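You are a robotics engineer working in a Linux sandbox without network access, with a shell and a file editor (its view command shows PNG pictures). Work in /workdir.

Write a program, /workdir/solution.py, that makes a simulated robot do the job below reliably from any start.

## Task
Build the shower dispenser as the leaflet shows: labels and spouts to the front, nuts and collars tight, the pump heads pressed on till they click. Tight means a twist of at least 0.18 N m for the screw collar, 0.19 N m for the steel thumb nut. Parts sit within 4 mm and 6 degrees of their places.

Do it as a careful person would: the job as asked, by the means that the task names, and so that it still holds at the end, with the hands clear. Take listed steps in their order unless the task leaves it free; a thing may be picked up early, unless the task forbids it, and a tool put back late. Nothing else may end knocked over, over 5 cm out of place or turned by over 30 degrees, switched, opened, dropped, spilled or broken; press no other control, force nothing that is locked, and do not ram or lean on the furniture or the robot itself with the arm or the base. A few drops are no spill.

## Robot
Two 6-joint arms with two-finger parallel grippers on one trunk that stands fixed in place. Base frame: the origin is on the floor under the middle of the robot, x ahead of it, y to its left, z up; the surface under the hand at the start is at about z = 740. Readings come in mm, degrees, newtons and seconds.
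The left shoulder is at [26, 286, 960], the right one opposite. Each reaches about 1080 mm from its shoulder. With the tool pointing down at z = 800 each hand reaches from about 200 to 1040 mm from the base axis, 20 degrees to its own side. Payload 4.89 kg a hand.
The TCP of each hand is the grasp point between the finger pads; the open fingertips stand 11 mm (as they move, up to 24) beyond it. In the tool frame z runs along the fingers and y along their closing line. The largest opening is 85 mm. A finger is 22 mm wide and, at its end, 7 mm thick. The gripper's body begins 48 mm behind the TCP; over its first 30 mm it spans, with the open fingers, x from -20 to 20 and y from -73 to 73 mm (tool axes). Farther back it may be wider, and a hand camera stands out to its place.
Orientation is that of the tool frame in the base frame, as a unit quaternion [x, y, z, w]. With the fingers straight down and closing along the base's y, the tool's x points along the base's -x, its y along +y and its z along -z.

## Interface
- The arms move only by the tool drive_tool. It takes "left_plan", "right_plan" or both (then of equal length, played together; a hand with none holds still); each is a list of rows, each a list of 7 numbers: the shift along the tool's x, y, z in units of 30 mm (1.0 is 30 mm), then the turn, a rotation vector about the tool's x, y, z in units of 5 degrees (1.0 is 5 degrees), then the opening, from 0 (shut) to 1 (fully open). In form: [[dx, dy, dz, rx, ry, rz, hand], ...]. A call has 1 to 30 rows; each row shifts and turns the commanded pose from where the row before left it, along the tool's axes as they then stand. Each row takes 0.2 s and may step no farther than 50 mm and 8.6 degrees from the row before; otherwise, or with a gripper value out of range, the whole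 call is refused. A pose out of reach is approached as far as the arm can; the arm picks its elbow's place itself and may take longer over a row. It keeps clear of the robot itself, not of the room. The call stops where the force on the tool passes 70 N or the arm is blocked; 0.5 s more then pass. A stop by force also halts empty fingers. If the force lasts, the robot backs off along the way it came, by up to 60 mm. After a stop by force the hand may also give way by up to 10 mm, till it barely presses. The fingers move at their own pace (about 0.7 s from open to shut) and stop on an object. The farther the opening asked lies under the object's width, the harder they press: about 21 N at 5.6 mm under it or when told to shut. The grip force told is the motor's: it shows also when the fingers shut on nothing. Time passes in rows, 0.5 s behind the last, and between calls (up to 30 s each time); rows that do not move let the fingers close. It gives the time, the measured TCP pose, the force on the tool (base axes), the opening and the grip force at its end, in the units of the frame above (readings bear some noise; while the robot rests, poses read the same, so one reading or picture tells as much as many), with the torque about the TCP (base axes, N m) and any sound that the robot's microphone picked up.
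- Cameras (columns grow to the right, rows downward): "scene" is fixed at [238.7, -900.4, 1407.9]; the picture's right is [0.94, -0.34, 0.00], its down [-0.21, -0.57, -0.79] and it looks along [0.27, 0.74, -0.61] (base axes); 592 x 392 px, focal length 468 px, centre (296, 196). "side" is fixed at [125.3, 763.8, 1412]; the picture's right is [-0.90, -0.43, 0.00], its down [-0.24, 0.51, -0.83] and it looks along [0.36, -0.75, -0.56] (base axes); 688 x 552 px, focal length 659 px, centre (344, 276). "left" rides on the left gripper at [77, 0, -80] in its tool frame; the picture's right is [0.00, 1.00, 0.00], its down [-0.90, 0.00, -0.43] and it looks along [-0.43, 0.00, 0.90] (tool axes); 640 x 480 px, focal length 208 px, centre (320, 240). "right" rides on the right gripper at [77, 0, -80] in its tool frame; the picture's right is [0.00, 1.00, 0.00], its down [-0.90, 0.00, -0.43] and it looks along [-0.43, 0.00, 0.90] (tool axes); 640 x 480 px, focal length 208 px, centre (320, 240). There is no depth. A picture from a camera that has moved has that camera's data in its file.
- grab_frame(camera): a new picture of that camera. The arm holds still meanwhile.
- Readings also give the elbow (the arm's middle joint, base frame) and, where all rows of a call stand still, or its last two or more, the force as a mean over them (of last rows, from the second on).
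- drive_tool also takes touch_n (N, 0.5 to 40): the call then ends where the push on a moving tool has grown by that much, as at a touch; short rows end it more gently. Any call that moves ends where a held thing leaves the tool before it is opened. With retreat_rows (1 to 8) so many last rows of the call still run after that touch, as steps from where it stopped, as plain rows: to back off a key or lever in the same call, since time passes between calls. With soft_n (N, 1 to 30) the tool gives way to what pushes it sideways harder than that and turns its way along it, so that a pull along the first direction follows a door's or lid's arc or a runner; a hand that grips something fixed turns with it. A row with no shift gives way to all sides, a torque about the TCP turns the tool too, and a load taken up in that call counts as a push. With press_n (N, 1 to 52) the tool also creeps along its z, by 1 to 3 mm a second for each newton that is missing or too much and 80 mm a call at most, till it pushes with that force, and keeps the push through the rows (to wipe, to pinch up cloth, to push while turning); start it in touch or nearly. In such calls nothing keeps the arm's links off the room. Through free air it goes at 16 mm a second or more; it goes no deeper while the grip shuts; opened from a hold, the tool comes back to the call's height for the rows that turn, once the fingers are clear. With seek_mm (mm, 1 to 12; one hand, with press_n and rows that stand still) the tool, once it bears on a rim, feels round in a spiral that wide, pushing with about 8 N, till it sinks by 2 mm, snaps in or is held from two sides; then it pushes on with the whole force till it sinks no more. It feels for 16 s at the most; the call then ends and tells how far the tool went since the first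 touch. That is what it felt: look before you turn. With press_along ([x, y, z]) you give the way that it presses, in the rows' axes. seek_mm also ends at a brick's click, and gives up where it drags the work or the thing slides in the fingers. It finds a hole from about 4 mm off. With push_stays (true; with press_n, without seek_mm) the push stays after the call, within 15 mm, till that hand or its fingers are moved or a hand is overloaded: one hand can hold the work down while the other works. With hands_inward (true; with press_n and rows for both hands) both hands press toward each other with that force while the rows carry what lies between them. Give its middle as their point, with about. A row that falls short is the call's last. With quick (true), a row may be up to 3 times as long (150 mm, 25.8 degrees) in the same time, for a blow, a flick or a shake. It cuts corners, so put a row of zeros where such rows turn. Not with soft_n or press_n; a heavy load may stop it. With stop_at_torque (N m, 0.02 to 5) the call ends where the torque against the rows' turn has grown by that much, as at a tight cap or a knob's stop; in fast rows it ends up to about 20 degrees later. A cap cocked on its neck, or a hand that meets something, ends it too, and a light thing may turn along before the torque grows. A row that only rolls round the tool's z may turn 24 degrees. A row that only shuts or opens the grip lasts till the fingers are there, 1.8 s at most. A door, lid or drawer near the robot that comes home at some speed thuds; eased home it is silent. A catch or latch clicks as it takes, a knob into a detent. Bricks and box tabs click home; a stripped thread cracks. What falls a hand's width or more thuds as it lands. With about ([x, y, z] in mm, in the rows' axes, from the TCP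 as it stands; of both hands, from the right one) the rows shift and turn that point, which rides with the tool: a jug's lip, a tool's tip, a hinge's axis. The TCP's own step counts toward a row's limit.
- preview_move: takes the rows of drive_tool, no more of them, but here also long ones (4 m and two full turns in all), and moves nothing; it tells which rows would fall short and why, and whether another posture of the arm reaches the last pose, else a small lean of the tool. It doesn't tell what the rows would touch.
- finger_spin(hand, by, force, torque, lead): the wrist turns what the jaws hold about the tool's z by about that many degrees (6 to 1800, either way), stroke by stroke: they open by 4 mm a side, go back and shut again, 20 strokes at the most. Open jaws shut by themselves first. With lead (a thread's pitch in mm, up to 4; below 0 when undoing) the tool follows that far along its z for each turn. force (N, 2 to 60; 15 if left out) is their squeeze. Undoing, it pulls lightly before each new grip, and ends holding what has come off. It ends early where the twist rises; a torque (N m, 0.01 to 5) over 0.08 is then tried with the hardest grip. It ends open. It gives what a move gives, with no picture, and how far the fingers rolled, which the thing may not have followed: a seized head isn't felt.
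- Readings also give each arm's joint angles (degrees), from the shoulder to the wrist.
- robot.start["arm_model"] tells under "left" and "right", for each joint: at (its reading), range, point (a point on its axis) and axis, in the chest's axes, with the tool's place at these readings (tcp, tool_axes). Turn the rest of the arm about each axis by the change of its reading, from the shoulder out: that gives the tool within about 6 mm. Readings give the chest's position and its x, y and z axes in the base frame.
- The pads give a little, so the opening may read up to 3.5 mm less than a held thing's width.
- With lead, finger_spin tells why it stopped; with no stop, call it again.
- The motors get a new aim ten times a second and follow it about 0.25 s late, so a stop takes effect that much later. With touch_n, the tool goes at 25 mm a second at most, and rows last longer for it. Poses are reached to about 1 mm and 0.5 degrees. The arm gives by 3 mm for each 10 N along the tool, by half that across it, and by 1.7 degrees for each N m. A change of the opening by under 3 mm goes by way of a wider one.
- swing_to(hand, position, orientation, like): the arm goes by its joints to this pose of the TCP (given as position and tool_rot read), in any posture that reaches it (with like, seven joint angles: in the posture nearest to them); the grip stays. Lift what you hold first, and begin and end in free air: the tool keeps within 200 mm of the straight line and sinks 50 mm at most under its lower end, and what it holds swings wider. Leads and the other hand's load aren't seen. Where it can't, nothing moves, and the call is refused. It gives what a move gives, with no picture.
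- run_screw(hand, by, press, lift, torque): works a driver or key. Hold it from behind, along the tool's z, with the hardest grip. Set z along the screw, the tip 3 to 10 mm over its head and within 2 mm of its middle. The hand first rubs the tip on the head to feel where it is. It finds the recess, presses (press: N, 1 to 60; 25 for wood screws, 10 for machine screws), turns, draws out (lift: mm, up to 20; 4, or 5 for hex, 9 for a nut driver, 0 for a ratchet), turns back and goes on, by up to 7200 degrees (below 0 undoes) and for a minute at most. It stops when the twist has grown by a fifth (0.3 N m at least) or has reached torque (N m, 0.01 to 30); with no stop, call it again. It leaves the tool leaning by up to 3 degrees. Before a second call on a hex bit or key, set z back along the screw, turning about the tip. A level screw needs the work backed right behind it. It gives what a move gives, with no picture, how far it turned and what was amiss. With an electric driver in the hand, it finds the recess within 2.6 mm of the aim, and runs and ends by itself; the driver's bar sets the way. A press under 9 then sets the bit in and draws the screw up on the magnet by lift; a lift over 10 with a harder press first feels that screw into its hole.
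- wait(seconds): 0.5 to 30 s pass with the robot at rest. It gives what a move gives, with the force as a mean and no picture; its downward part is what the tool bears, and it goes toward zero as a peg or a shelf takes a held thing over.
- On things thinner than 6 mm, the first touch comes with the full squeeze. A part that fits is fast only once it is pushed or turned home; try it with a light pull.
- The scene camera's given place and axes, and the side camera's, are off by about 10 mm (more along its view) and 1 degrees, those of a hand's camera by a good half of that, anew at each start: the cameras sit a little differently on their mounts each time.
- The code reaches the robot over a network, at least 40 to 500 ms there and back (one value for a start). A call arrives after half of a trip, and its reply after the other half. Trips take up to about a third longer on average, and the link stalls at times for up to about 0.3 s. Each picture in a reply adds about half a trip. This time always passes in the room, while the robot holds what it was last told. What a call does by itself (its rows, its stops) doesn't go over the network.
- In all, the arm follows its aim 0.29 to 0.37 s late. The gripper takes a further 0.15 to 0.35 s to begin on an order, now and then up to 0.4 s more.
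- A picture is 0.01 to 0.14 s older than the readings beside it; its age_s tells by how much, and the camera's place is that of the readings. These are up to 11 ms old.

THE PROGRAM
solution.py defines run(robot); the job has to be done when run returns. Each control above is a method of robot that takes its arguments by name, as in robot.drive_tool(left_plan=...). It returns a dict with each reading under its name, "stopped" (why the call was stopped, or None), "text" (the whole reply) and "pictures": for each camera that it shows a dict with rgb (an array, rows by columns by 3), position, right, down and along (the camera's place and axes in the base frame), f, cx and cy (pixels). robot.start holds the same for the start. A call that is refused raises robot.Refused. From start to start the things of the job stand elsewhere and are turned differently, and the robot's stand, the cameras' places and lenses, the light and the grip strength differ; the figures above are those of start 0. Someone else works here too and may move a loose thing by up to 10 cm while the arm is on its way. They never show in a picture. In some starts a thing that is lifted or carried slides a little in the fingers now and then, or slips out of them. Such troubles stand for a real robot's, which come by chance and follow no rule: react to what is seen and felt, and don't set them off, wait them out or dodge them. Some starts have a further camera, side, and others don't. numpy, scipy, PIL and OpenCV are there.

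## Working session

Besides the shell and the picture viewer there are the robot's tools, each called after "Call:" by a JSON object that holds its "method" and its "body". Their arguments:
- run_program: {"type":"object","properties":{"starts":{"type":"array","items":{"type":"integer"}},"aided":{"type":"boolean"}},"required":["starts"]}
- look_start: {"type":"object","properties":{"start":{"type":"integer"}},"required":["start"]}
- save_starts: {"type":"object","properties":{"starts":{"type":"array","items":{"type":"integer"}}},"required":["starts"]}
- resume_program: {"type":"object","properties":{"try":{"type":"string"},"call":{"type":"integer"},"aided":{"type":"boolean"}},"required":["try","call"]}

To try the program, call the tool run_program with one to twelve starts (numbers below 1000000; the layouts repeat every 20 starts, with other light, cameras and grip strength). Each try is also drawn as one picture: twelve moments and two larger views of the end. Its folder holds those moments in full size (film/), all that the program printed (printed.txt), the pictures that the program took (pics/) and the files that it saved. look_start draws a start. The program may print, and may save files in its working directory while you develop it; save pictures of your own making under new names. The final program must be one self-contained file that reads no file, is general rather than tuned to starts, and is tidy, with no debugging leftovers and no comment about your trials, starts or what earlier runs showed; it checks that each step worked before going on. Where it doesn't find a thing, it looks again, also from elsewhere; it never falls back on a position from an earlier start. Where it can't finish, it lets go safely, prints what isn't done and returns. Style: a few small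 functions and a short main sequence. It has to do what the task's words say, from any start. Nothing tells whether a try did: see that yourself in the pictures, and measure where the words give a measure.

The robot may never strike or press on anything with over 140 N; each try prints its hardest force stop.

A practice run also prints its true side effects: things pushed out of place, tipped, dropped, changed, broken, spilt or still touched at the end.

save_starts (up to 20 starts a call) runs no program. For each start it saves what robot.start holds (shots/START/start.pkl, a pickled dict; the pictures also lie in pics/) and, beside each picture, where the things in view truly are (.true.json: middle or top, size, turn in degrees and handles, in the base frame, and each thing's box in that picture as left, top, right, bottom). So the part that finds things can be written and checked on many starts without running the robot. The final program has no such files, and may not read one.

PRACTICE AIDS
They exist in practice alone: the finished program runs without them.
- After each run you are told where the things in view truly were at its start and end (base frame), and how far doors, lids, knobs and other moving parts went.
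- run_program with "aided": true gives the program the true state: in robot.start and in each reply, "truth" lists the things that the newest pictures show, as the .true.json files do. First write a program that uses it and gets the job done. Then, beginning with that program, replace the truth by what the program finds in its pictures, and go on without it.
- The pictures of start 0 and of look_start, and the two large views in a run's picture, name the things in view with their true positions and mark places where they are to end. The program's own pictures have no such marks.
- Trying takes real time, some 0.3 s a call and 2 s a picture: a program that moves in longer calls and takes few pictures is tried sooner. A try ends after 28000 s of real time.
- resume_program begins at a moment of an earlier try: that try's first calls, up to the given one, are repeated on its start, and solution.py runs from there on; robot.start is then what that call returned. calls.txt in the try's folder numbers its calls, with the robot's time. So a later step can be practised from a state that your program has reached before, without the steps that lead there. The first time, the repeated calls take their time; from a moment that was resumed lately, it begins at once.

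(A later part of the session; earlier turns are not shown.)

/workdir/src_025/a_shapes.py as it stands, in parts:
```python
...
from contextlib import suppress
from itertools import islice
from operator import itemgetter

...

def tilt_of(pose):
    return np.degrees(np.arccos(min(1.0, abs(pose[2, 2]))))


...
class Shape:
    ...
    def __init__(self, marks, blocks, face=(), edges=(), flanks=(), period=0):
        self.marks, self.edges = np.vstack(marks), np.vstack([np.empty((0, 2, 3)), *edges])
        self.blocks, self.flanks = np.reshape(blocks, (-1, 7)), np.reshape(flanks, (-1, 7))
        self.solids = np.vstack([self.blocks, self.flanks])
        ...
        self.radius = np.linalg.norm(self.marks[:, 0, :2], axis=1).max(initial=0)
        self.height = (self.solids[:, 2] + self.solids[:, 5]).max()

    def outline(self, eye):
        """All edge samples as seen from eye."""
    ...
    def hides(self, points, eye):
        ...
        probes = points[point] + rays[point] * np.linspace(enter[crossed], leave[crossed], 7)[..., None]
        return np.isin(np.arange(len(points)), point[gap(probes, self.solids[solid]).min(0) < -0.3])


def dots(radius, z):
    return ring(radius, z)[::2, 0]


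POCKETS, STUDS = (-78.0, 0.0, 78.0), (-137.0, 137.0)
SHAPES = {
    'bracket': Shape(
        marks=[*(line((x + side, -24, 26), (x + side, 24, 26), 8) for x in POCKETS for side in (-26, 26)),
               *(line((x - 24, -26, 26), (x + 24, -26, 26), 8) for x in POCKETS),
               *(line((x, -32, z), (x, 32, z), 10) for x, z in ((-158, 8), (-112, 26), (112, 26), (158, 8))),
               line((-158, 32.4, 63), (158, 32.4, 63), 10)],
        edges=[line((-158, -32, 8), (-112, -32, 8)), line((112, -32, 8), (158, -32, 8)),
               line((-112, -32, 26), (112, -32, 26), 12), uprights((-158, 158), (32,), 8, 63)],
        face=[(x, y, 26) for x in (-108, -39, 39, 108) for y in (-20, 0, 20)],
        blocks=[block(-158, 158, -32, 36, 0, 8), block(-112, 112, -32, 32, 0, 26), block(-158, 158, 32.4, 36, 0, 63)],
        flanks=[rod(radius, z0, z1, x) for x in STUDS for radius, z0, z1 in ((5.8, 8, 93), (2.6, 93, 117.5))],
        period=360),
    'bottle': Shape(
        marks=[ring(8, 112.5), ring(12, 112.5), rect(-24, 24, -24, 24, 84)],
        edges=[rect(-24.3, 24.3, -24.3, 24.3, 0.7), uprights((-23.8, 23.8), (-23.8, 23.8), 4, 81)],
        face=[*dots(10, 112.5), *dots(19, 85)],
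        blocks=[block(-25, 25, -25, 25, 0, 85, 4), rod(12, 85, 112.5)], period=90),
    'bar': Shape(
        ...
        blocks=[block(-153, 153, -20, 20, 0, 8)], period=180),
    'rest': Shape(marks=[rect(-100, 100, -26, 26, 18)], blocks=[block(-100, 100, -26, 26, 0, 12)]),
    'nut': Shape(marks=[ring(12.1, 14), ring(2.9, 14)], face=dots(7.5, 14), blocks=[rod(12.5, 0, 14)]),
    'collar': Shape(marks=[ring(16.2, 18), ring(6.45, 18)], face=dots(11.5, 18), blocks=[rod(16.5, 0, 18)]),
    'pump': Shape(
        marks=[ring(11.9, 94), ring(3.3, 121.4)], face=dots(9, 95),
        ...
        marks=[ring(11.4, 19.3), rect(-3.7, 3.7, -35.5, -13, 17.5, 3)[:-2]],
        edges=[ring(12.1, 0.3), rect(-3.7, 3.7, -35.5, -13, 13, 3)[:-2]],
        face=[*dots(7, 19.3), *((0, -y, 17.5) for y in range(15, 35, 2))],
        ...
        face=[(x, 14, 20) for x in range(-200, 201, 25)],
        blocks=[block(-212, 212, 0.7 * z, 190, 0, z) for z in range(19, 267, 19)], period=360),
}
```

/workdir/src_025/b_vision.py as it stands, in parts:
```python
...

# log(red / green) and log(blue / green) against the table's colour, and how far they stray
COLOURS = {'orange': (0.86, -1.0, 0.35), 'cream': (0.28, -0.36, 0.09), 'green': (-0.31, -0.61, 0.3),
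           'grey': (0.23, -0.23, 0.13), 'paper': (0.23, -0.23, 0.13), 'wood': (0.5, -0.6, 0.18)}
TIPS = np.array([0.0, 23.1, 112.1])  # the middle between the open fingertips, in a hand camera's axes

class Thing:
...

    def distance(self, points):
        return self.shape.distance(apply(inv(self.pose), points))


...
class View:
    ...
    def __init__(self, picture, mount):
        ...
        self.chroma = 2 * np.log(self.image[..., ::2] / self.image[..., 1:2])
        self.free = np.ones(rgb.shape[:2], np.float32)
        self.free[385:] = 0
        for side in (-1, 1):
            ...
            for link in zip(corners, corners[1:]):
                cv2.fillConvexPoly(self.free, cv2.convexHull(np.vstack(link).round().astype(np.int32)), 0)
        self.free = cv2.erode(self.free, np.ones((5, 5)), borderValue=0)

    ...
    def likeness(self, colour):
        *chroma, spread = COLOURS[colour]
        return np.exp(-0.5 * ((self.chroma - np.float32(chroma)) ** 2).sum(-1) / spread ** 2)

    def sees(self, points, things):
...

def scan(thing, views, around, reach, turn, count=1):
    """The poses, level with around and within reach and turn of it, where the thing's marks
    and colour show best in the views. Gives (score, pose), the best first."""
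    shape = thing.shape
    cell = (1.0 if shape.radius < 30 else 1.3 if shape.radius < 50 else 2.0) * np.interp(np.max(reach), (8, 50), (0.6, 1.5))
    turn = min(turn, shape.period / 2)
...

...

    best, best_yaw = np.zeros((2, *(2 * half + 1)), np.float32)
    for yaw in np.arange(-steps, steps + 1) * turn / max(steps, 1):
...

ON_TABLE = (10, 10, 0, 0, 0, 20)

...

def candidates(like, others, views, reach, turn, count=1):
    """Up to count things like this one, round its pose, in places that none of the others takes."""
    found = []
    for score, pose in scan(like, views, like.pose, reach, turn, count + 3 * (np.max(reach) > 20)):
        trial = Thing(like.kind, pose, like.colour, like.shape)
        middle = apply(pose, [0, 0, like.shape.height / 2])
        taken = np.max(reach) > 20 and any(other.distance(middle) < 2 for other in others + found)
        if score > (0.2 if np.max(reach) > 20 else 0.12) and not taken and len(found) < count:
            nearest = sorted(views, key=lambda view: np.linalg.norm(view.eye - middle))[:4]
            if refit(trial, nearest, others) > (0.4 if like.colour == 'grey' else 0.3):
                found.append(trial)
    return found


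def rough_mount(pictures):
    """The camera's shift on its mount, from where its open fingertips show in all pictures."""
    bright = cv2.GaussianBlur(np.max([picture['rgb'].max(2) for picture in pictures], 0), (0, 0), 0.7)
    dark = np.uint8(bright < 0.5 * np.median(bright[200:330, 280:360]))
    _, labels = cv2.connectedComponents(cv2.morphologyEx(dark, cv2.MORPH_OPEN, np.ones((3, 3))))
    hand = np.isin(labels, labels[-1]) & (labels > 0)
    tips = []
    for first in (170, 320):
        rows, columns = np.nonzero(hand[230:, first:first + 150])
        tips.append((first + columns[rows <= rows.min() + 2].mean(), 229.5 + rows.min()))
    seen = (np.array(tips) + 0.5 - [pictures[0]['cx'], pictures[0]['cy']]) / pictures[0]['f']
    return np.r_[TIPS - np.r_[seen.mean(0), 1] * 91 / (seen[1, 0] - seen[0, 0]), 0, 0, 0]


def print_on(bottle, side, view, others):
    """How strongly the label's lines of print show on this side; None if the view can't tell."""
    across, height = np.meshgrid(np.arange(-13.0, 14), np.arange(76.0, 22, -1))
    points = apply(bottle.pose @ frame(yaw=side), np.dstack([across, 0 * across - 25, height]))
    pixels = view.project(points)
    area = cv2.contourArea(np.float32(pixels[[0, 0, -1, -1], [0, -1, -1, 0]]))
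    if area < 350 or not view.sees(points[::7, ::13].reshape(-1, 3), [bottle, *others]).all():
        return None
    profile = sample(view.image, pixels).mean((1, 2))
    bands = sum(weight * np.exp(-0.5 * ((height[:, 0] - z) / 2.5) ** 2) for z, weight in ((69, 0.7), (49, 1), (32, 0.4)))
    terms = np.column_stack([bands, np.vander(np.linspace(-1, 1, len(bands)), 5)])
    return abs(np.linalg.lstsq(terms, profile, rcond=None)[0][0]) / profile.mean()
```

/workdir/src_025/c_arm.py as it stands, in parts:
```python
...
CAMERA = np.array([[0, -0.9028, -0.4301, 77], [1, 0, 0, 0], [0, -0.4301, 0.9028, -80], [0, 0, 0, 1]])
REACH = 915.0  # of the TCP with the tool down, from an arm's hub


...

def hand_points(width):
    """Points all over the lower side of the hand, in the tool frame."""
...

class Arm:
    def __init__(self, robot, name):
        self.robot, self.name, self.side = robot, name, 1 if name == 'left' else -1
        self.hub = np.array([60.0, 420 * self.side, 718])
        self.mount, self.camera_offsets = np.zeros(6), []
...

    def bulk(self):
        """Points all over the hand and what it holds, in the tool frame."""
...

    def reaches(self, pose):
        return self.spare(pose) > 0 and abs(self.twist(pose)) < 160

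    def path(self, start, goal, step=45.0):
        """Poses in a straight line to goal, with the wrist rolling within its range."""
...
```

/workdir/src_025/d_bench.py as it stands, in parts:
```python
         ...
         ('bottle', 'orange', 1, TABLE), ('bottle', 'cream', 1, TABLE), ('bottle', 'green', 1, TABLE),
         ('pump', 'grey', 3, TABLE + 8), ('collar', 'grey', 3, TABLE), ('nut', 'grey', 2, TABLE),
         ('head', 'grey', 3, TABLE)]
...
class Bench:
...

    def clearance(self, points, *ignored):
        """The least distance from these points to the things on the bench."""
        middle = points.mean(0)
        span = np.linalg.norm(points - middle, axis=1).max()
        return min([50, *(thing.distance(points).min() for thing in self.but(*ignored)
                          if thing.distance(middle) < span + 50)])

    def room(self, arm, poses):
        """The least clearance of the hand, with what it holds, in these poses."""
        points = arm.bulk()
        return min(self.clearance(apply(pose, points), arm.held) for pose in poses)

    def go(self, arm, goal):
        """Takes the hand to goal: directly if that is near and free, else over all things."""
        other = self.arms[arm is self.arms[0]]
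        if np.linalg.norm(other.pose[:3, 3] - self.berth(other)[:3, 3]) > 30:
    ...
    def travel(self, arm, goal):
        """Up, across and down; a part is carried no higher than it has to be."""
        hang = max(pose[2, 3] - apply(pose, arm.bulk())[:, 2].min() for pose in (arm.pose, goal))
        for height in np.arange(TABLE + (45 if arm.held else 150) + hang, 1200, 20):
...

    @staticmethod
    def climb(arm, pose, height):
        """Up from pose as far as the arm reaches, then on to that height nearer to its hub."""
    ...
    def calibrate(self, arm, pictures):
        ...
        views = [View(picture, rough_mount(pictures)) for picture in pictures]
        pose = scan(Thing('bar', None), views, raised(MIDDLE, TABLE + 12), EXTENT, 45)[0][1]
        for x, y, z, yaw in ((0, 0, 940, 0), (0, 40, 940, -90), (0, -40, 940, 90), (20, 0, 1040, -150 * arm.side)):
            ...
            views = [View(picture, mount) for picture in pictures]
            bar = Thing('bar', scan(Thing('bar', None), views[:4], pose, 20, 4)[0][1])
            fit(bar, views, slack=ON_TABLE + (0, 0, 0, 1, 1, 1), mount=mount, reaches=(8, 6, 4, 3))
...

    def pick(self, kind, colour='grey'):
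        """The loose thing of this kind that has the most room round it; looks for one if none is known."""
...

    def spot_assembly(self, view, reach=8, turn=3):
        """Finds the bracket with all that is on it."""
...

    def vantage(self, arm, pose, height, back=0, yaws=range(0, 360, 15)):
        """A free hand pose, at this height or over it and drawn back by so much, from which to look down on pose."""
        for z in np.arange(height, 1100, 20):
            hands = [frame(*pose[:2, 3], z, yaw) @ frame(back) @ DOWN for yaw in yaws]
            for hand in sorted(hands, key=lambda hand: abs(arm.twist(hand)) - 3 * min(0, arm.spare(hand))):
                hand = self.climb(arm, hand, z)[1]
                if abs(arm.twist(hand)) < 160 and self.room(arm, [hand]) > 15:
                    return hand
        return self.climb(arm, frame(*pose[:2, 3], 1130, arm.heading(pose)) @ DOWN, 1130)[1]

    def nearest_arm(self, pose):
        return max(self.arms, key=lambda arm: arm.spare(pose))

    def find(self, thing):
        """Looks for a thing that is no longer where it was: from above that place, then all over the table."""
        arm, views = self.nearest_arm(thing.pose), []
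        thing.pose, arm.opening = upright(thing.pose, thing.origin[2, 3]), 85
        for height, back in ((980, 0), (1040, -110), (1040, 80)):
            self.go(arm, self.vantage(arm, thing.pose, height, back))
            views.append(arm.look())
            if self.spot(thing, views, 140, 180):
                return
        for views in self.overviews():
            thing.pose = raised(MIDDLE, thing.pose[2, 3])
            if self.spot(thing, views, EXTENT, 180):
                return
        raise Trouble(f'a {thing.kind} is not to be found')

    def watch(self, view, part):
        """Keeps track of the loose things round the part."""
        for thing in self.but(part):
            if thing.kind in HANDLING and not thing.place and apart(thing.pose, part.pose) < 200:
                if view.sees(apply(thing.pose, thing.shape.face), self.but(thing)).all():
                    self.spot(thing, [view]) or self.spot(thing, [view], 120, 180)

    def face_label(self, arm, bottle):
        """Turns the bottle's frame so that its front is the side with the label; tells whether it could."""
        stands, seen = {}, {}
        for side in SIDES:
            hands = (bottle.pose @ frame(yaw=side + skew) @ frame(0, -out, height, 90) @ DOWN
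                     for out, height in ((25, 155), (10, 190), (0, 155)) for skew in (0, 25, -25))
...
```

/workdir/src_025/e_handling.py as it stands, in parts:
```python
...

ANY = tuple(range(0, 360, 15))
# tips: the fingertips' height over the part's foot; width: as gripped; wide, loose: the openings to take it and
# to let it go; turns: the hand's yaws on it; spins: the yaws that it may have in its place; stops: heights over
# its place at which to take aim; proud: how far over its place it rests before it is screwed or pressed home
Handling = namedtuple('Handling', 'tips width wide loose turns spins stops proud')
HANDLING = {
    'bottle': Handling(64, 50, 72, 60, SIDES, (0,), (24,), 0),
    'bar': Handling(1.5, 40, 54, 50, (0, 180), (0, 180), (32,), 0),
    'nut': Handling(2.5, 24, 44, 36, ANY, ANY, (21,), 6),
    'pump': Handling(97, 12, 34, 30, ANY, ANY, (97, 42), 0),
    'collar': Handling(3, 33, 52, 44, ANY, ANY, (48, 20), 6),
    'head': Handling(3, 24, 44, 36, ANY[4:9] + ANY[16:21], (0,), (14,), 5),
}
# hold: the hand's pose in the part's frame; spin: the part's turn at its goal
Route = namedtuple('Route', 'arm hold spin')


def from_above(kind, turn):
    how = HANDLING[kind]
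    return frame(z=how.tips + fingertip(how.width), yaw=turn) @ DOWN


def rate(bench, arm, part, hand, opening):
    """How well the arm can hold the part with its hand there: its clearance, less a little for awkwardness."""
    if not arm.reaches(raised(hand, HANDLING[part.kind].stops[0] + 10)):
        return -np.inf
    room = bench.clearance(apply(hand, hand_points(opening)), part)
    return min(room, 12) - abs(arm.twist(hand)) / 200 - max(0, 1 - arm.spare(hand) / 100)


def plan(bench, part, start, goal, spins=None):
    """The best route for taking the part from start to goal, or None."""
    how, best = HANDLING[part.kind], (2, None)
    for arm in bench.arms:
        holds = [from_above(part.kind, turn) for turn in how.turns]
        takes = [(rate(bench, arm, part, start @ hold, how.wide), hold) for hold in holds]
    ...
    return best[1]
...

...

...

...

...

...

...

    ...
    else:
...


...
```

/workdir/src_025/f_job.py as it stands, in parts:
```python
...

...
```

```bash
cd /workdir && python - <<'E'
import re
def sub(f, a, b, n=1):
    s = open(f).read(); assert s.count(a) >= 1, (f, a); open(f, 'w').write(s.replace(a, b, n))
A='src/a_shapes.py'
sub(A,"from itertools import islice\n","from itertools import islice, product, takewhile\n")
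sub(A,'''def tilt_of(pose):
    return np.degrees(np.arccos(min(1.0, abs(pose[2, 2]))))
''','''def tilt_of(pose):
    return np.degrees(np.arccos(np.clip(pose[2, 2], -1, 1)))
''')
sub(A,'''        self.marks, self.edges = np.vstack(marks), np.vstack([np.empty((0, 2, 3)), *edges])
''','''        self.marks, self.edges = (np.vstack([np.empty((0, 2, 3)), *lines]) for lines in (marks, edges))
''')
sub(A,'''        self.height = (self.solids[:, 2] + self.solids[:, 5]).max()
''','''        self.height = (self.solids[:, 2] + self.solids[:, 5]).max()
        self.points = np.vstack([self.outline(eye)[:, 0] for eye in 1e4 * np.eye(3)[:2]])
''')
sub(A,'''        return np.isin(np.arange(len(points)), point[gap(probes, self.solids[solid]).min(0) < -0.3])
''','''        return np.isin(np.arange(len(points)), point[gap(probes, self.solids[solid]).min(0) < -0.3])

    def laid(self, turn):
        """The pose in which it lies on the origin, turned by this rotation vector."""
        pose = nudge([0, 0, 0, *turn]) @ frame(z=-self.height / 2)
        return raised(pose, -apply(pose, self.points)[:, 2].min() if np.any(turn) else self.height / 2)

    def tumbled(self, tilt):
        """What shows of it from above when it is laid over by tilt about its y."""
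        pose = self.laid([0, tilt, 0])
        eye = apply(inv(pose), [0, 0, 1e4])
        edges = self.outline(eye)
        marks = apply(pose, edges[~self.hides(edges[:, 0], eye)])
        ways = marks[:, 1] - marks[:, 0]
        marks = marks[abs(ways[:, 2]) < 0.8 * np.linalg.norm(ways, axis=1)]
        spine = np.outer(np.linspace(0.3, 0.7, 5), [0, 0, self.height])
        face = apply(pose, spine if 30 < abs(tilt) < 150 else self.face)
        for _ in range(3):
            face[:, 2] -= self.distance(apply(inv(pose), face))
        for points in (marks, face):
            points[..., 2] = 2 * np.round(points[..., 2] / 2)
        return Shape([marks], self.solids, face, period=360 if tilt % 180 else self.period)
''')
sub(A,'''        blocks=[block(-158, 158, -32, 36, 0, 8), block(-112, 112, -32, 32, 0, 26), block(-158, 158, 32.4, 36, 0, 63)],
''','''        blocks=[block(-158, 158, -32, 36, 0, 8), block(-158, 158, 32.4, 36, 0, 63),
                *(block(-112, 112, y, y + 6, 0, 26) for y in (-32, 26)),
                *(block(x0, x1, -32, 32, 0, 26) for x0, x1 in ((-112, -104), (-52, -26), (26, 52), (104, 112)))],
''')
sub(A,'''        blocks=[block(-25, 25, -25, 25, 0, 85, 4), rod(12, 85, 112.5)], period=90),''','''        blocks=[block(-25, 25, -25, 25, 0, 85, 4), rod(12, 85, 112.5)], flanks=[rod(12.3, 87, 112)], period=90),''')
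sub(A,'''    'rest': Shape(marks=[rect(-100, 100, -26, 26, 18)], blocks=[block(-100, 100, -26, 26, 0, 12)]),
    'nut': Shape(marks=[ring(12.1, 14), ring(2.9, 14)], face=dots(7.5, 14), blocks=[rod(12.5, 0, 14)]),
    'collar': Shape(marks=[ring(16.2, 18), ring(6.45, 18)], face=dots(11.5, 18), blocks=[rod(16.5, 0, 18)]),
''','''    'rest': Shape(marks=[], blocks=[block(-115, 115, -8, 8, 0, 6), *(block(x, x + 10, -28, 28, 0, 12) for x in (-115, 105))]),
    'nut': Shape(
        marks=[ring(12.1, 14), ring(2.9, 14)], edges=[ring(12.3, 5), ring(5.8, 0), ring(2.9, 0)],
        face=dots(7.5, 14), blocks=[], flanks=[rod(12.5, 5, 14), rod(5.8, 0, 5)]),
    'collar': Shape(
        marks=[ring(16.2, 18), ring(6.45, 18)], edges=[ring(16.2, 0), ring(13, 0)],
        face=dots(11.5, 18), blocks=[], flanks=[rod(16.5, 0, 18)]),
''')
sub(A,"edges=[ring(12.1, 0.3), rect(","edges=[ring(12.1, 0.3), ring(4.3, 0), rect(")
sub(A,"for z in range(19, 267, 19)], period=360),","for z in (0.2, *range(19, 267, 19))], period=360),")
s=open(A).read()
s=s.rstrip('\n')+'''
# How a part may come to lie when it falls: its tilt, and how high over the table its lowest point then is.
RESTS = {
    'bottle': [*product((0, 35, 70, 90, 105), (0, 12, 26))],
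    'bar': [*product((0, 12, 24), (0, 12)), (0, 93), (0, 120)],
    'pump': [*product((70, 84, 95, 115), (0, 18)), (0, 8), (0, 29)],
    'nut': [*product((0, 90, 180), (0, 8, 104))],
    'collar': [*product((0, 40, 90, 140, 180), (0, 8, 108))],
    'head': [*product((0, 90, -90, 180), (0, 8, 101)), (0, 144)],
}
'''
open(A,'w').write(s)

B='src/b_vision.py'
sub(B,'''# log(red / green) and log(blue / green) against the table's colour, and how far they stray
COLOURS = {'orange': (0.86, -1.0, 0.35), 'cream': (0.28, -0.36, 0.09), 'green': (-0.31, -0.61, 0.3),
           'grey': (0.23, -0.23, 0.13), 'paper': (0.23, -0.23, 0.13), 'wood': (0.5, -0.6, 0.18)}
''','''# Against the table's colour: log(red / green), log(blue / green), how far they stray, and the least brightness.
COLOURS = {'orange': (0.86, -1.0, 0.35, 0), 'cream': (0.28, -0.36, 0.09, 0), 'green': (-0.31, -0.61, 0.3, 0),
           'grey': (0.23, -0.23, 0.13, 0), 'light': (0.23, -0.23, 0.13, 70), 'paper': (0.23, -0.23, 0.13, 0),
           'wood': (0.5, -0.6, 0.18, 0)}
''')
sub(B,'''    def distance(self, points):
        return self.shape.distance(apply(inv(self.pose), points))
''','''    @property
    def stands(self):
        return tilt_of(self.pose) < 3

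    @property
    def middle(self):
        return frame(*apply(self.pose, [0, 0, self.shape.height / 2]))

    @property
    def top(self):
        return apply(self.pose, self.shape.points)[:, 2].max()

    def distance(self, points):
        return self.shape.distance(apply(inv(self.pose), points))
''')
sub(B,'''        self.free = np.ones(rgb.shape[:2], np.float32)
''','''        self.free, self.novel = np.ones((2, *rgb.shape[:2]), np.float32)
''')
sub(B,'''                cv2.fillConvexPoly(self.free, cv2.convexHull(np.vstack(link).round().astype(np.int32)), 0)
''','''                paint(self.free, np.vstack(link), 0)
''')
sub(B,'''        *chroma, spread = COLOURS[colour]
        return np.exp(-0.5 * ((self.chroma - np.float32(chroma)) ** 2).sum(-1) / spread ** 2)
''','''        *chroma, spread, least = COLOURS[colour]
        tinted = np.exp(-0.5 * ((self.chroma - np.float32(chroma)) ** 2).sum(-1) / spread ** 2)
        return tinted * np.clip((self.image[..., 1] - least) / 12, 0.2, 1) * self.novel

    def discount(self, things):
        """Lets the places where these things show count less in a search."""
        cube = np.array([*product((-1, 1), repeat=3)])
        for thing in things:
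            for solid in thing.shape.solids:
                paint(self.novel, self.project(apply(thing.pose, solid[:3] + solid[3:6] * cube)), 0.3)
''')
sub(B,'''def scan(thing, views, around, reach, turn, count=1):
    """The poses, level with around and within reach and turn of it, where the thing's marks
    and colour show best in the views. Gives (score, pose), the best first."""
''','''def paint(image, corners, value):
    cv2.fillConvexPoly(image, cv2.convexHull(corners.round().astype(np.int32)), value)


def scan(thing, views, reach, turn):
    """The poses, level with the thing's and within reach and turn of it, where its marks
    and colour show best in the views. Yields (score, pose), the best first."""
''')
sub(B,"    shape = thing.shape\n    cell","    shape, around = thing.shape, thing.pose\n    cell")
s=open(B).read()
i=s.index("    best, best_yaw = np.zeros((2, *(2 * half + 1))");j=s.index("ON_TABLE =")
s=s[:i]+'''    best, best_yaw = np.zeros((2, int(turn // 23) + 1, *(2 * half + 1)), np.float32)
    for yaw in np.arange(-steps, steps + 1) * turn / max(steps, 1):
        turned, sector = frame(yaw=yaw), int((yaw + turn) // 46)
        marks = apply(turned, shape.marks)
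        ways = np.exp(-2j * np.angle((marks[:, 1] - marks[:, 0]) @ [1, 1j, 0])).astype(np.complex64)
        score = sum(under(lines, point) * way for point, way in zip(marks[:, 0], ways)).real / len(ways)
        if len(shape.face):
            score *= sum(under(tints, point) for point in apply(turned, shape.face)) / len(shape.face)
        best_yaw[sector][score > best[sector]] = yaw
        best[sector] = np.maximum(best[sector], score)
    for _ in range(200):
        sector, i, j = peak = np.unravel_index(best.argmax(), best.shape)
        yield float(best[peak]), around @ frame(*((i, j) - half) * cell, 0, best_yaw[peak])
        cv2.circle(best[sector], (int(j), int(i)), int(np.clip(shape.radius, 10, 20) / cell), 0, -1)


'''+s[j:]
i=s.index("def candidates(");j=s.index("def rough_mount(")
s=s[:i]+'''def candidates(like, others, views, reach, turn, count=1):
    """Up to count things like this one, round its pose; in a wide search, only in places that are not taken."""
    wide, found = np.max(reach) > 20, []
    peaks = takewhile(lambda peak: peak[0] > (0.2 if wide else 0.12), scan(like, views, reach, turn))
    trials = (Thing(like.kind, pose, like.colour, like.shape) for _, pose in peaks)
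    free = (trial for trial in trials if not wide or all(other.distance(trial.middle[:3, 3]) > 2 for other in others + found))
    for trial in islice(free, count + 6 * wide):
        nearest = sorted(views, key=lambda view: np.linalg.norm(view.eye - trial.middle[:3, 3]))[:4]
        if refit(trial, nearest, others) > (0.4 + 0.1 * wide if like.colour in ('grey', 'light') else 0.3):
            found.append(trial)
        if len(found) == count:
            break
    return found


def identify(part, others, views, reach):
    """The part's likeliest pose within reach of where it was, however it lies, and how well that fits the views."""
    def free(points):
        return min(other.distance(points).min() for other in others) > 0.5

    for view in views:
        view.discount(others)
    guesses, best = [], (0.0, part.pose)
    for tilt, height in RESTS[part.kind]:
        shape, lie = part.shape.tumbled(tilt), part.shape.laid([0, tilt, 0])
        like = Thing(part.kind, frame(*part.middle[:2, 3], TABLE + height), part.colour, shape)
        peaks = (peak for peak in scan(like, views, reach, 180) if free(apply(peak[1], shape.face)))
        guesses += [(score * 0.95 ** rank, pose @ lie, apply(inv(lie), shape.face))
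                    for rank, (score, pose) in enumerate(islice(peaks, 8))]
    for _, pose, face in sorted(guesses, key=itemgetter(0))[-45:]:
        trial = Thing(part.kind, pose, part.colour)
        share = refit(trial, views, others, slack=(8, 8, 8, 10, 10, 10), about=trial.middle)
        face = apply(trial.pose, face)
        if free(face):
            novel = np.mean([sample(view.novel, view.project(face)[None]) for view in views])
            best = max(best, (share * (0.75 + 0.25 * novel), trial.pose), key=itemgetter(0))
    return best


'''+s[j:]
open(B,'w').write(s)
D='src/d_bench.py'
sub(D,"('pump', 'grey', 3, TABLE + 8), ('collar', 'grey', 3, TABLE), ('nut', 'grey', 2, TABLE),","('pump', 'light', 3, TABLE + 8), ('collar', 'light', 3, TABLE), ('nut', 'light', 2, TABLE),")
sub(D,"pose = scan(Thing('bar', None), views, raised(MIDDLE, TABLE + 12), EXTENT, 45)[0][1]","_, pose = next(scan(Thing('bar', raised(MIDDLE, TABLE + 12)), views, EXTENT, 45))")
sub(D,"bar = Thing('bar', scan(Thing('bar', None), views[:4], pose, 20, 4)[0][1])","bar = Thing('bar', next(scan(Thing('bar', pose), views[:4], 20, 4))[1])")
E
./build.sh final
cat > fd6.py <<'E'
import sys,time,os
from dd import *
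from sol import *
from lay import kind_of
def centre(t): return apply(t.pose,[0,{'head':-11.7}.get(t.kind,0),t.shape.height/2])
COL=lambda k,c:'light' if k in('nut','collar','pump') else c
def known(r,cache):
    O=[]
    for k,p,c,pl in r['things']:
        t=Thing(k,p,c);t.place=pl;O.append(t)
    T=r['truth'][0]
    for id,(k,c,p) in cache.items():
        if id[:3]==r['id'][:3] and id<r['id']:
            t=Thing(k,p,c)
            if any(kind_of(u['name'])==k and np.linalg.norm(centre(t)-u['centre'])<8 for u in r['all']) and np.linalg.norm(centre(t)-T['centre'])>6: O.append(t)
    return O
if __name__=='__main__':
    cache=pickle.load(open('fall.pkl','rb'))
    import sol
    for r in drops():
        if r['kind'] not in sys.argv[1].split(',') or 'near' not in r or sys.argv[3:] and r['id'] not in sys.argv[3:]: continue
        T=r['truth'][0];key=sys.argv[2];views=[l[0] for l in load(r,key)];t0=time.time()
        part=Thing(r['kind'],frame(*T['centre'])@frame(7,-9) if key=='near' else r['drop'],COL(r['kind'],r['colour']))
        ALLQ=[];rf=sol.refit
        def spy(t,*a,**k):
            q=rf(t,*a,**k);ALLQ.append((q,np.linalg.norm(centre(t)-T['centre']),tilt_of(t.pose)));return q
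        sol.refit=spy
        q,part.pose=identify(part,known(r,cache),views,30 if key=='near' else 150);sol.refit=rf
        e=np.linalg.norm(centre(part)-T['centre']);ok=e<(6 if r['kind']!='head' else 10) and abs(tilt_of(part.pose)-T['tilt'])<17
        good=[(round(a[0],2),len(ALLQ)-i) for i,a in enumerate(ALLQ) if a[1]<(6 if r['kind']!='head' else 10) and abs(a[2]-T['tilt'])<17]
        print('OK ' if ok else 'BAD',r['id'],r['kind'],f"z{T['centre'][2]:.0f} t{T['tilt']} d{np.linalg.norm(r['drop'][:2,3]-T['centre'][:2]):.0f} -> q{q:.2f} e{e:.0f} T{tilt_of(part.pose):.0f}",'best true',max(good,default=None),f'{time.time()-t0:.0f}s',flush=True)
E
export OMP_NUM_THREADS=1 OPENBLAS_NUM_THREADS=1; (timeout 560 python fd6.py bottle,pump near > o1.txt 2>&1 & timeout 560 python fd6.py nut,collar,head near > o2.txt 2>&1; wait); cat o1.txt o2.txt
```

```text
OK  120.0 bottle z785 t90 d101 -> q0.64 e1 T89 best true (np.float64(0.74), 13) 20s
OK  120.1 pump z768 t94 d46 -> q0.67 e1 T94 best true (np.float64(0.74), 2) 22s
OK  120.5 bottle z765 t90 d104 -> q0.82 e1 T88 best true (np.float64(0.82), 2) 19s
OK  121.0 bottle z765 t90 d40 -> q0.85 e1 T90 best true (np.float64(0.85), 7) 24s
OK  121.1 pump z761 t71 d75 -> q0.75 e1 T71 best true (np.float64(0.75), 2) 22s
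OK  121.5 bottle z816 t37 d68 -> q0.41 e4 T35 best true (np.float64(0.46), 2) 21s
OK  122.0 bottle z765 t90 d124 -> q0.86 e4 T90 best true (np.float64(0.86), 4) 22s
OK  122.1 pump z771 t118 d154 -> q0.73 e4 T118 best true (np.float64(0.73), 1) 23s
OK  122.4 bottle z783 t102 d53 -> q0.73 e1 T102 best true (np.float64(0.77), 8) 23s
OK  123.0 bottle z791 t90 d71 -> q0.58 e1 T92 best true (np.float64(0.7), 8) 31s
OK  123.5 bottle z765 t90 d6 -> q0.84 e1 T90 best true (np.float64(0.84), 6) 26s
OK  125.0 bottle z765 t90 d147 -> q0.86 e0 T90 best true (np.float64(0.86), 3) 29s
OK  125.1 pump z749 t84 d43 -> q0.75 e0 T84 best true (np.float64(0.75), 3) 31s
OK  125.4 bottle z781 t71 d19 -> q0.71 e1 T71 best true (np.float64(0.74), 1) 28s
OK  126.0 bottle z791 t90 d44 -> q0.66 e1 T90 best true (np.float64(0.78), 1) 28s
OK  126.1 pump z749 t84 d81 -> q0.77 e0 T84 best true (np.float64(0.77), 5) 27s
OK  129.0 bottle z784 t103 d59 -> q0.85 e1 T103 best true (np.float64(0.9), 2) 30s
OK  129.1 pump z768 t92 d59 -> q0.74 e1 T92 best true (np.float64(0.78), 2) 29s
OK  129.4 bottle z776 t85 d69 -> q0.78 e1 T84 best true (np.float64(0.81), 8) 28s
OK  131.0 bottle z765 t90 d168 -> q0.83 e1 T91 best true (np.float64(0.83), 2) 27s
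OK  131.1 pump z749 t84 d78 -> q0.75 e1 T85 best true (np.float64(0.75), 13) 32s
BAD 120.2 collar z757 t180 d28 -> q0.53 e4 T14 best true (np.float64(0.58), 9) 19s
OK  120.3 head z758 t0 d108 -> q0.76 e1 T1 best true (np.float64(0.84), 2) 19s
BAD 120.4 nut z752 t90 d86 -> q0.57 e29 T88 best true None 17s
OK  120.6 collar z749 t0 d116 -> q0.91 e1 T2 best true (np.float64(0.91), 39) 17s
OK  120.7 head z750 t180 d69 -> q0.90 e0 T178 best true (np.float64(0.9), 10) 19s
OK  121.2 collar z757 t39 d37 -> q0.83 e1 T41 best true (np.float64(0.83), 30) 18s
OK  121.3 head z750 t180 d111 -> q0.92 e0 T179 best true (np.float64(0.92), 5) 17s
OK  121.4 nut z747 t180 d125 -> q0.87 e1 T179 best true (np.float64(0.87), 1) 16s
OK  121.6 collar z749 t0 d6 -> q0.90 e1 T3 best true (np.float64(0.9), 2) 19s
OK  121.7 head z750 t90 d73 -> q0.85 e0 T91 best true (np.float64(0.85), 1) 21s
OK  122.2 collar z749 t0 d247 -> q0.83 e5 T3 best true (np.float64(0.83), 32) 22s
OK  122.3 nut z747 t0 d164 -> q0.84 e1 T3 best true (np.float64(0.84), 1) 25s
OK  122.5 collar z756 t90 d63 -> q0.76 e4 T90 best true (np.float64(0.76), 42) 26s
OK  122.6 head z750 t180 d185 -> q0.83 e1 T179 best true (np.float64(0.83), 7) 30s
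OK  123.2 collar z757 t90 d192 -> q0.83 e0 T90 best true (np.float64(0.83), 2) 27s
OK  123.3 head z758 t88 d107 -> q0.81 e8 T88 best true (np.float64(0.81), 3) 27s
BAD 123.4 nut z752 t90 d261 -> q0.51 e11 T91 best true (np.float64(0.44), 5) 24s
OK  123.6 collar z749 t180 d93 -> q0.91 e1 T178 best true (np.float64(0.91), 43) 24s
OK  123.7 head z750 t90 d165 -> q0.75 e1 T89 best true (np.float64(0.75), 1) 25s
OK  125.2 collar z757 t144 d6 -> q0.80 e1 T144 best true (np.float64(0.8), 5) 28s
OK  125.5 collar z749 t180 d92 -> q0.87 e1 T178 best true (np.float64(0.87), 2) 26s
BAD 125.6 head z765 t85 d8 -> q0.47 e22 T78 best true None 28s
OK  126.2 collar z749 t0 d82 -> q0.90 e1 T2 best true (np.float64(0.9), 2) 26s
OK  126.3 head z750 t90 d53 -> q0.77 e3 T91 best true (np.float64(0.77), 4) 26s
```

```bash
cd /workdir && export OMP_NUM_THREADS=1 OPENBLAS_NUM_THREADS=1; (nohup python fd6.py bottle,pump views > o1.txt 2>&1 &) ; (nohup python fd6.py nut,collar,head views > o2.txt 2>&1 &); sleep 3; python - <<'E'
def sub(f, a, b, n=1):
    s = open(f).read(); assert s.count(a) >= 1, (f, a); open(f, 'w').write(s.replace(a, b, n))
def between(f, a, b, new):
    s = open(f).read(); i = s.index(a); j = s.index(b, i); open(f, 'w').write(s[:i] + new + s[j:])
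C='src/c_arm.py'
sub(C,"REACH = 915.0  # of the TCP with the tool down, from an arm's hub\n","REACH = 805.0  # from an arm's hub to its wrist\n")
between(C,"def hand_points(width):","class Arm:",'''def fingers(width):
    """Points all over both fingers, in the tool frame."""
    rungs = finger(width)
    links = [np.linspace(low, high, 6) for low, high in zip(rungs, rungs[1:])]
    points = np.concatenate([np.linspace(link[:, :2], link[:, 2:], 5).reshape(-1, 3) for link in links])
    return np.vstack([points, points * [1, -1, 1]])


HOUSING = np.vstack([[*product((65, 82, 100), (-14, 0, 14), (-74, -100))], [*product((-20, 0, 20), (-15, 0, 15), (-48,))],
                     dots(55, -80), dots(45, -130), dots(45, -190)])
JOINT = np.vstack([dots(58, 0), dots(42, -42), [0, 0, -60]])


''')
sub(C,"420 * self.side, 718])","420 * self.side, 960])")
between(C,"    def bulk(self):","    def reaches(self, pose):",'''    def wrist(self, pose):
        """The middles of the three wrist joints, from the hand back."""
        first = apply(pose, [0, 0, -242])
        x, y, _ = first - self.hub
        plane = np.arctan2(y, x) + self.side * np.arcsin(134 / max(134, np.hypot(x, y)))
        across = np.array([-np.sin(plane), np.cos(plane), 0])
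        link = np.cross(pose[:3, 2], across)
        second = first - 100 * link / np.linalg.norm(link)
        return first, second, second + 134 * self.side * across

    def body(self, pose):
        """Points all over the hand's housing and the wrist."""
        return np.vstack([apply(pose, HOUSING), *(joint + JOINT for joint in self.wrist(pose))])

    def bulk(self, pose):
        """The same, with the fingers and what they hold."""
        points = [self.body(pose), apply(pose, fingers(max(self.width, self.opening)))]
        return np.vstack([*points, apply(pose @ self.grip, self.held.shape.points)] if self.held else points)

    def heading(self, pose):
        x, y, _ = self.wrist(pose)[2] - self.hub
        return np.degrees(np.arctan2(y, x))

    def twist(self, pose):
        """How far the wrist is rolled from its middle in this pose."""
        first, second, _ = self.wrist(pose)
        x, y, _ = (second - first) @ pose[:3, :3]
        return np.degrees(np.arctan2(y, x))

    def spare(self, pose):
        return REACH - np.linalg.norm(self.wrist(pose)[2] - self.hub)

''')
sub(C,'''    def path(self, start''','''    def climb(self, pose, height):
        """Up from pose as far as the arm reaches, then on to that height nearer to its hub."""
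        wrist, rise = self.wrist(pose)[2] - self.hub, max(0, height - pose[2, 3])
        out, up = wrist[:2], wrist[2]
        ceiling = np.sqrt(max(0, REACH ** 2 - out @ out)) - up
        excess = max(0, 1 - np.sqrt(REACH ** 2 - (up + rise) ** 2) / np.linalg.norm(out))
        return raised(pose, np.clip(ceiling, 0, rise)), frame(*-excess * out, rise) @ pose

    def path(self, start''')
D='src/d_bench.py'
between(D,"    def clearance(self","    def go(self",'''    def clearance(self, points, *ignored):
        """The least distance from these points to the things on the bench, up to 50."""
        least = 50.0
        for thing in self.but(*ignored):
            local = apply(inv(thing.pose), points)
            near = local[gap(local, thing.shape.bounds) < least]
            least = thing.shape.distance(near).min(initial=least)
        return least

    def room(self, arm, poses):
        """The least clearance of the hand, with what it holds, in these poses."""
        points = np.vstack([arm.bulk(pose) for pose in poses])
        return min(self.clearance(points, arm.held), points[:, 2].min() - TABLE)

''')
between(D,"        hang = max(","    @staticmethod\n    def berth",'''        hang = max(pose[2, 3] - arm.bulk(pose)[:, 2].min() for pose in (arm.pose, goal))
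        for height in np.arange(TABLE + (45 if arm.held else 150) + hang, 1200, 20):
            route = [*arm.climb(arm.pose, height), *arm.climb(goal, height)[::-1]]
            if self.room(arm, arm.path(route[1], route[2], 15)) > 18:
                break
        for pose in [*route, goal]:
            if np.linalg.norm(pose[:3, 3] - arm.pose[:3, 3]) > 4 or pose is goal:
                arm.move(pose)

''')
between(D,"    def pick(self","    def spot_assembly",'''    def pick(self, kind, colour=None):
        """The loose thing of this kind that has the most room round it; looks for one if none is known."""
        overviews = self.overviews()
        while not (loose := [thing for thing in self.all(kind) if colour in (None, thing.colour) and not thing.place]):
            views = next(overviews, None)
            if not views:
                raise Trouble(f'no {kind} is to be found')
            self.take_stock(views)
        return max(loose, key=lambda thing: self.clearance(apply(thing.pose, dots(25, 20)), thing))

    def spot(self, thing, views, reach=12, turn=10):
        """Finds the thing in these views, near where it was."""
        if thing.stands:
            found = candidates(thing, self.but(thing), views, reach, turn)
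        else:
            trial = Thing(thing.kind, thing.pose, thing.colour)
            found = [trial] * int(refit(trial, views, self.but(thing), slack=(3, 3, 0, 0, 0, 3), about=trial.middle) > 0.35)
        if found:
            thing.pose = found[0].pose
        return bool(found)

''')
between(D,"    def vantage(self","    def watch(self",'''    def vantage(self, arm, pose, height, back=0, yaws=range(0, 360, 15)):
        """A free hand pose, at this height or over it and drawn back by so much, from which to look down on pose."""
        for z in np.arange(height, 1100, 20):
            hands = [frame(*pose[:2, 3], z, yaw) @ frame(back) @ DOWN for yaw in yaws]
            for hand in sorted(hands, key=lambda hand: abs(arm.twist(hand)) - 3 * min(0, arm.spare(hand))):
                hand = arm.climb(hand, z)[1]
                if abs(arm.twist(hand)) < 160 and self.room(arm, [hand]) > 15:
                    return hand
        return arm.climb(frame(*pose[:2, 3], 1130, arm.heading(pose)) @ DOWN, 1130)[1]

    def nearest_arm(self, pose):
        return self.arms[int(pose[1, 3] > 0)]

    def circle(self, pose, height):
        """Views of this place from three sides."""
        arm, views = self.nearest_arm(pose), []
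        arm.opening = 85
        for turn in (-110, 0, 110):
            self.go(arm, self.vantage(arm, pose, height, 0, arm.heading(pose) + turn + np.array([0, 15, -15])))
            views.append(arm.look())
        return views

    def find(self, part):
        """Looks for a part that may lie anyhow: round the place where it was, then all over the table."""
        last, best = upright(part.middle, TABLE), (0.0, None)
        spots = [frame(x, y, TABLE) for x in (520, 780) for y in range(-500, 501, 250)]
        for part.pose in [last, *sorted(spots, key=lambda spot: apart(spot, last))]:
            share, part.pose = identify(part, self.but(part), self.circle(part.pose, 930), 150)
            if share > 0.4:
                views = self.circle(part.middle, max(890, part.top + 60))
                best = max(best, identify(part, self.but(part), views, 30), key=itemgetter(0))
            if best[0] > 0.55:
                break
        if best[0] < 0.4:
            raise Trouble(f'a {part.kind} is not to be found')
        part.pose = pose = best[1]
        if tilt_of(pose) < 8:
            part.pose = upright(pose, pose[2, 3] if pose[2, 3] > TABLE + 3 else TABLE)

''')
A='src/a_shapes.py'
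sub(A,'''        self.height = (self.solids[:, 2] + self.solids[:, 5]).max()
''','''        low, high = (self.solids[:, :3] - self.solids[:, 3:6]).min(0), (self.solids[:, :3] + self.solids[:, 3:6]).max(0)
        self.bounds, self.height = np.r_[(low + high) / 2, (high - low) / 2, 0], high[2]
''')
E_='src/e_handling.py'
between(E_,"ANY = tuple","def regard(",'''ANY = tuple(range(0, 360, 15))
# tips: the fingertips' height over the part's foot; width: as gripped; wide, loose: the openings to take it and
# to let it go; turns: the hand's yaws on it; spins: the yaws that it may have in its place; stops: heights over
# its place at which to take aim; proud: how far over its place it rests before it is screwed or pressed home;
# waist: where on its axis it is taken when it has fallen over, and how far the fingertips then reach past that
Handling = namedtuple('Handling', 'tips width wide loose turns spins stops proud waist')
HANDLING = {
    'bottle': Handling(64, 50, 72, 60, SIDES, (0,), (24,), 0, (62, 14)),
    'bar': Handling(1.5, 40, 54, 50, (0, 180), (0, 180), (32,), 0, (4, 2.5)),
    'nut': Handling(2.5, 24, 44, 36, ANY, ANY, (21,), 6, (9.5, 5)),
    'pump': Handling(97, 12, 34, 30, ANY, ANY, (97, 42), 0, (110.5, 6)),
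    'collar': Handling(3, 33, 52, 44, ANY, ANY, (48, 20), 6, (9, 7)),
    'head': Handling(3, 24, 44, 36, ANY[4:9] + ANY[16:21], (0,), (14,), 5, (-2, 2)),
}
# hold: the hand's pose in the part's frame; goal: the part's pose at the end, or against its seat
Route = namedtuple('Route', 'arm hold goal')


def from_above(kind, turn):
    how = HANDLING[kind]
    return frame(z=how.tips + fingertip(how.width), yaw=turn) @ DOWN


def off_table(kind, hand):
    """The hand's pose, raised as far as its fingers need to clear the table."""
    how = HANDLING[kind]
    lowest = min(apply(hand, fingers(width))[:, 2].min() for width in (how.width, how.wide))
    return raised(hand, max(0, TABLE + 1 - lowest))


def holds(part, pose):
    """The ways to take the part in this pose: from above if it stands, else aslant on its waist."""
    how = HANDLING[part.kind]
    if tilt_of(pose) < 3:
        return [from_above(part.kind, turn) for turn in how.turns]
    found, (waist, depth) = [], how.waist
    for turn, lean in product({*SIDES, *how.turns}, range(-180, 180, 18)):
        hand = pose @ frame(z=waist, yaw=turn) @ DOWN @ nudge([0, 0, 0, 0, lean, 0]) @ frame(z=depth - fingertip(how.width))
        if hand[2, 2] < -0.5 and (off_table(part.kind, hand) - hand)[2, 3] < 12:
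            hold = inv(pose) @ off_table(part.kind, hand)
            if part.shape.distance(apply(hold, np.vstack([fingers(how.width + 3), HOUSING]))).min() > 0.2:
                found.append(hold)
    return found


def rate(bench, arm, part, hand, opening):
    """How well the arm can hold the part with its hand there: its clearance, less a little for awkwardness."""
    if hand[2, 2] > -0.5 or not arm.reaches(raised(hand, HANDLING[part.kind].stops[0] + 10)):
        return -np.inf
    body = arm.body(hand)
    room = min(bench.clearance(np.vstack([body, apply(hand, fingers(opening))]), part), body[:, 2].min() - TABLE - 5, 12)
    awkward = abs(arm.twist(hand)) / 200 + max(0, 1 - arm.spare(hand) / 100) + 1 + hand[2, 2] + 3 * abs(hand[2, 1])
    return room - awkward


def takes(bench, part, pose):
    """The ways in which an arm can take the part in this pose, each as (rating, arm, hold), the best first."""
    rated = [(rate(bench, arm, part, pose @ hold, HANDLING[part.kind].wide), arm, hold)
             for hold in holds(part, pose) for arm in bench.arms]
    return sorted((way for way in rated if way[0] > 0.5), key=itemgetter(0), reverse=True)


def plan(bench, part, start, seat):
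    """The best route for taking the part from start to this seat, or None."""
    how, best = HANDLING[part.kind], (1, None)
    for take, arm, hold in takes(bench, part, start):
        for spin in (frame(yaw=yaw) for yaw in how.spins if 0.9 * take + 1.2 > best[0]):
            put = rate(bench, arm, part, seat @ spin @ hold, how.loose)
            best = max(best, (0.8 * min(take, put) + 0.1 * (take + put), Route(arm, hold, spin)), key=itemgetter(0))
    return best[1]


def free_spots(bench, part):
    """Places of bare table, those midway between the arms first."""
    first, spots = bench.all('rest')[0].pose[0, 3] - 60, []
    poses = [frame(x, y, TABLE) for x in np.arange(first, 750, 30) for y in range(-420, 421, 30)]
    for pose in sorted(poses, key=lambda pose: -min(arm.spare(pose @ DOWN) for arm in bench.arms)):
        if all(apart(pose, other) > 50 for other in (part.middle, *spots)):
            if bench.clearance(apply(pose, np.vstack([dots(part.shape.radius, 10), [0, 0, 10]])), part) > 35:
                spots.append(pose)
    return spots[:12]


def detours(bench, part):
    """Routes to bare table: first those that leave the part upright, then those that leave it on its side."""
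    spots, ways = free_spots(bench, part), takes(bench, part, part.pose)
    for angle, (_, arm, hold) in product((0, 90, -90, 180)[part.kind == 'pump':], ways):
        lie = part.shape.laid(hold[:3, 1] * angle)
        for spot in spots if (lie @ hold)[2, 2] < -0.5 else ():
            goals = [spot @ frame(yaw=yaw) @ lie for yaw in ANY]
            rated = [(rate(bench, arm, part, off_table(part.kind, goal @ hold), 85), goal) for goal in goals]
            for put, goal in sorted(rated, key=itemgetter(0), reverse=True):
                if put > 8 and bench.clearance(apply(goal, part.shape.points), part) > 20:
                    yield Route(arm, hold, goal)


def inspect(bench, arm, part):
    """Goes over the part and finds it precisely."""
    for _ in range(2):
        bench.go(arm, bench.vantage(arm, part.middle, max(930, part.top + 90)))
        view = arm.look()
        if bench.spot(part, [view]):
            return bench.watch(view, part)
        if not bench.spot(part, [view], 120, 180):
            break
    raise Trouble(f'the {part.kind} is not where it was')


''')
between(E_,"def grasp(","    arm.settle(hand, 0.8)",'''def overlap(part, hand):
    """How far the fingers of the hand in this pose reach below the part's top."""
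    return part.top - apply(hand, fingers(HANDLING[part.kind].width))[:, 2].min()


def grasp(bench, arm, part, hold):
    how = HANDLING[part.kind]
    over = overlap(part, part.pose @ hold) + 12
    arm.opening = how.wide
    bench.go(arm, raised(part.pose @ hold, over + 25))
    if not bench.spot(part, [arm.look()], turn=25):
        raise Trouble(f'the {part.kind} has moved')
    hand = part.pose @ hold
    arm.settle(raised(hand, over), 1)
    arm.move(raised(hand, 1), step=5, touch_n=8)
    if arm.pose[2, 3] - hand[2, 3] > 4.5:
        raise Trouble('the fingers have met something')
''')
between(E_,"def let_go(","def offer(",'''def let_go(arm, part, opening=0):
    """Opens the fingers and lifts them clear of the part."""
    arm.held = None
    arm.set_opening(opening or HANDLING[part.kind].loose)
    arm.move(raised(arm.pose, overlap(part, arm.pose) + 25), step=15)


''')
sub(E_,'''        if height() > max(following, how.proud) + 2.5:
            arm.drive''','''        if height() > max(following, how.proud, 4) + 2.5:
            arm.drive''')
sub(E_,'''        if height() > max(following, how.proud) + 2.5:
            break''','''        if height() > max(following, how.proud, 4) + 2.5:
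            break''')
sub(E_,"if height < how.proud + 2.5:","if height < max(how.proud, 4) + 2.5:")
between(E_,"def set_down(","def locate_assembly",'''def set_down(bench, arm, goal, opening=0):
    part = arm.held
    offer(bench, arm, off_table(part.kind, goal @ inv(arm.grip)) @ arm.grip)
    let_go(arm, part, opening)
    part.pose = goal


''')
s=open(E_).read().replace('route.spin','route.goal');open(E_,'w').write(s)
s=open(E_).read();i=s.index("def relay(");s=s[:i]+'''def relay(bench, part, place):
    """Puts the part where a hand can take it on from: on bare table, an upright pump in a free bottle."""
    if part.kind == 'pump' and part.stands:
        for neck in ((x, place[1]) for x in POCKETS):
            vacant = all(apart(bench.seat(neck), pump.pose) > 20 for pump in bench.all('pump'))
            if route := vacant and plan(bench, part, part.pose, bench.seat(neck)):
                take(bench, route.arm, part, route.hold)
                insert(bench, route, neck)
                let_go(route.arm, part)
                part.pose = bench.seat(neck)
                return
    else:
        fallen = not part.stands
        for arm, hold, goal in islice(detours(bench, part), 100):
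            if fallen and part.kind != 'pump' or plan(bench, part, goal, bench.seat(place)):
                take(bench, arm, part, hold)
                set_down(bench, arm, goal, 85)
                return part.stands or bench.find(part)
    raise Trouble(f'no hand can get at the {part.kind}')


def bring(bench, part, place):
    """Takes the part to its place, by way of other spots if need be; gives the arm that holds it."""
    for _ in range(4):
        route = plan(bench, part, part.pose, bench.seat(place))
        arm = route.arm if route else bench.nearest_arm(part.pose)
        arm.opening = 85.0 if part.kind in ('bottle', 'bar') else HANDLING[part.kind].wide + 10
        if part.kind in ('bottle', 'bar'):
            locate_assembly(bench, arm)
        inspect(bench, arm, part)
        if part.kind in ('pump', 'bar') or part.stands and (part.kind != 'bottle' or bench.face_label(arm, part)):
            if route := plan(bench, part, part.pose, bench.seat(place)):
                take(bench, route.arm, part, route.hold)
                insert(bench, route, place)
                return route.arm
        relay(bench, part, place)
    raise Trouble(f'no hand can bring the {part.kind} to its place')
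'''
open(E_,'w').write(s)
F='src/f_job.py'
sub(F,"bench.climb(arm, arm.pose, 950)[0]","arm.climb(arm.pose, 950)[0]")
sub(F,"hand_points(HANDLING['bar'].wide))","np.vstack([fingers(HANDLING['bar'].wide), HOUSING]))")
sub(F,"step=4, touch_n=20)\n        arm.move(raised(arm.pose, 80))","step=4, touch_n=40)\n        arm.move(raised(arm.pose, 80))")
E
cat src/[a-z]_*.py > /tmp/s2.py; python -m pyflakes /tmp/s2.py; grep -n "hand_points\|\.spin\b" /tmp/s2.py
```

```text
1202:            reply = arm.spin(by=min(1800, (how.proud + 3.5 - travel) * 360 / pitch), torque=TIGHT, lead=pitch)
1208:        arm.spin(by=-1800, torque=2 * TIGHT, lead=-pitch)
python3.13: No module named pyflakes
```

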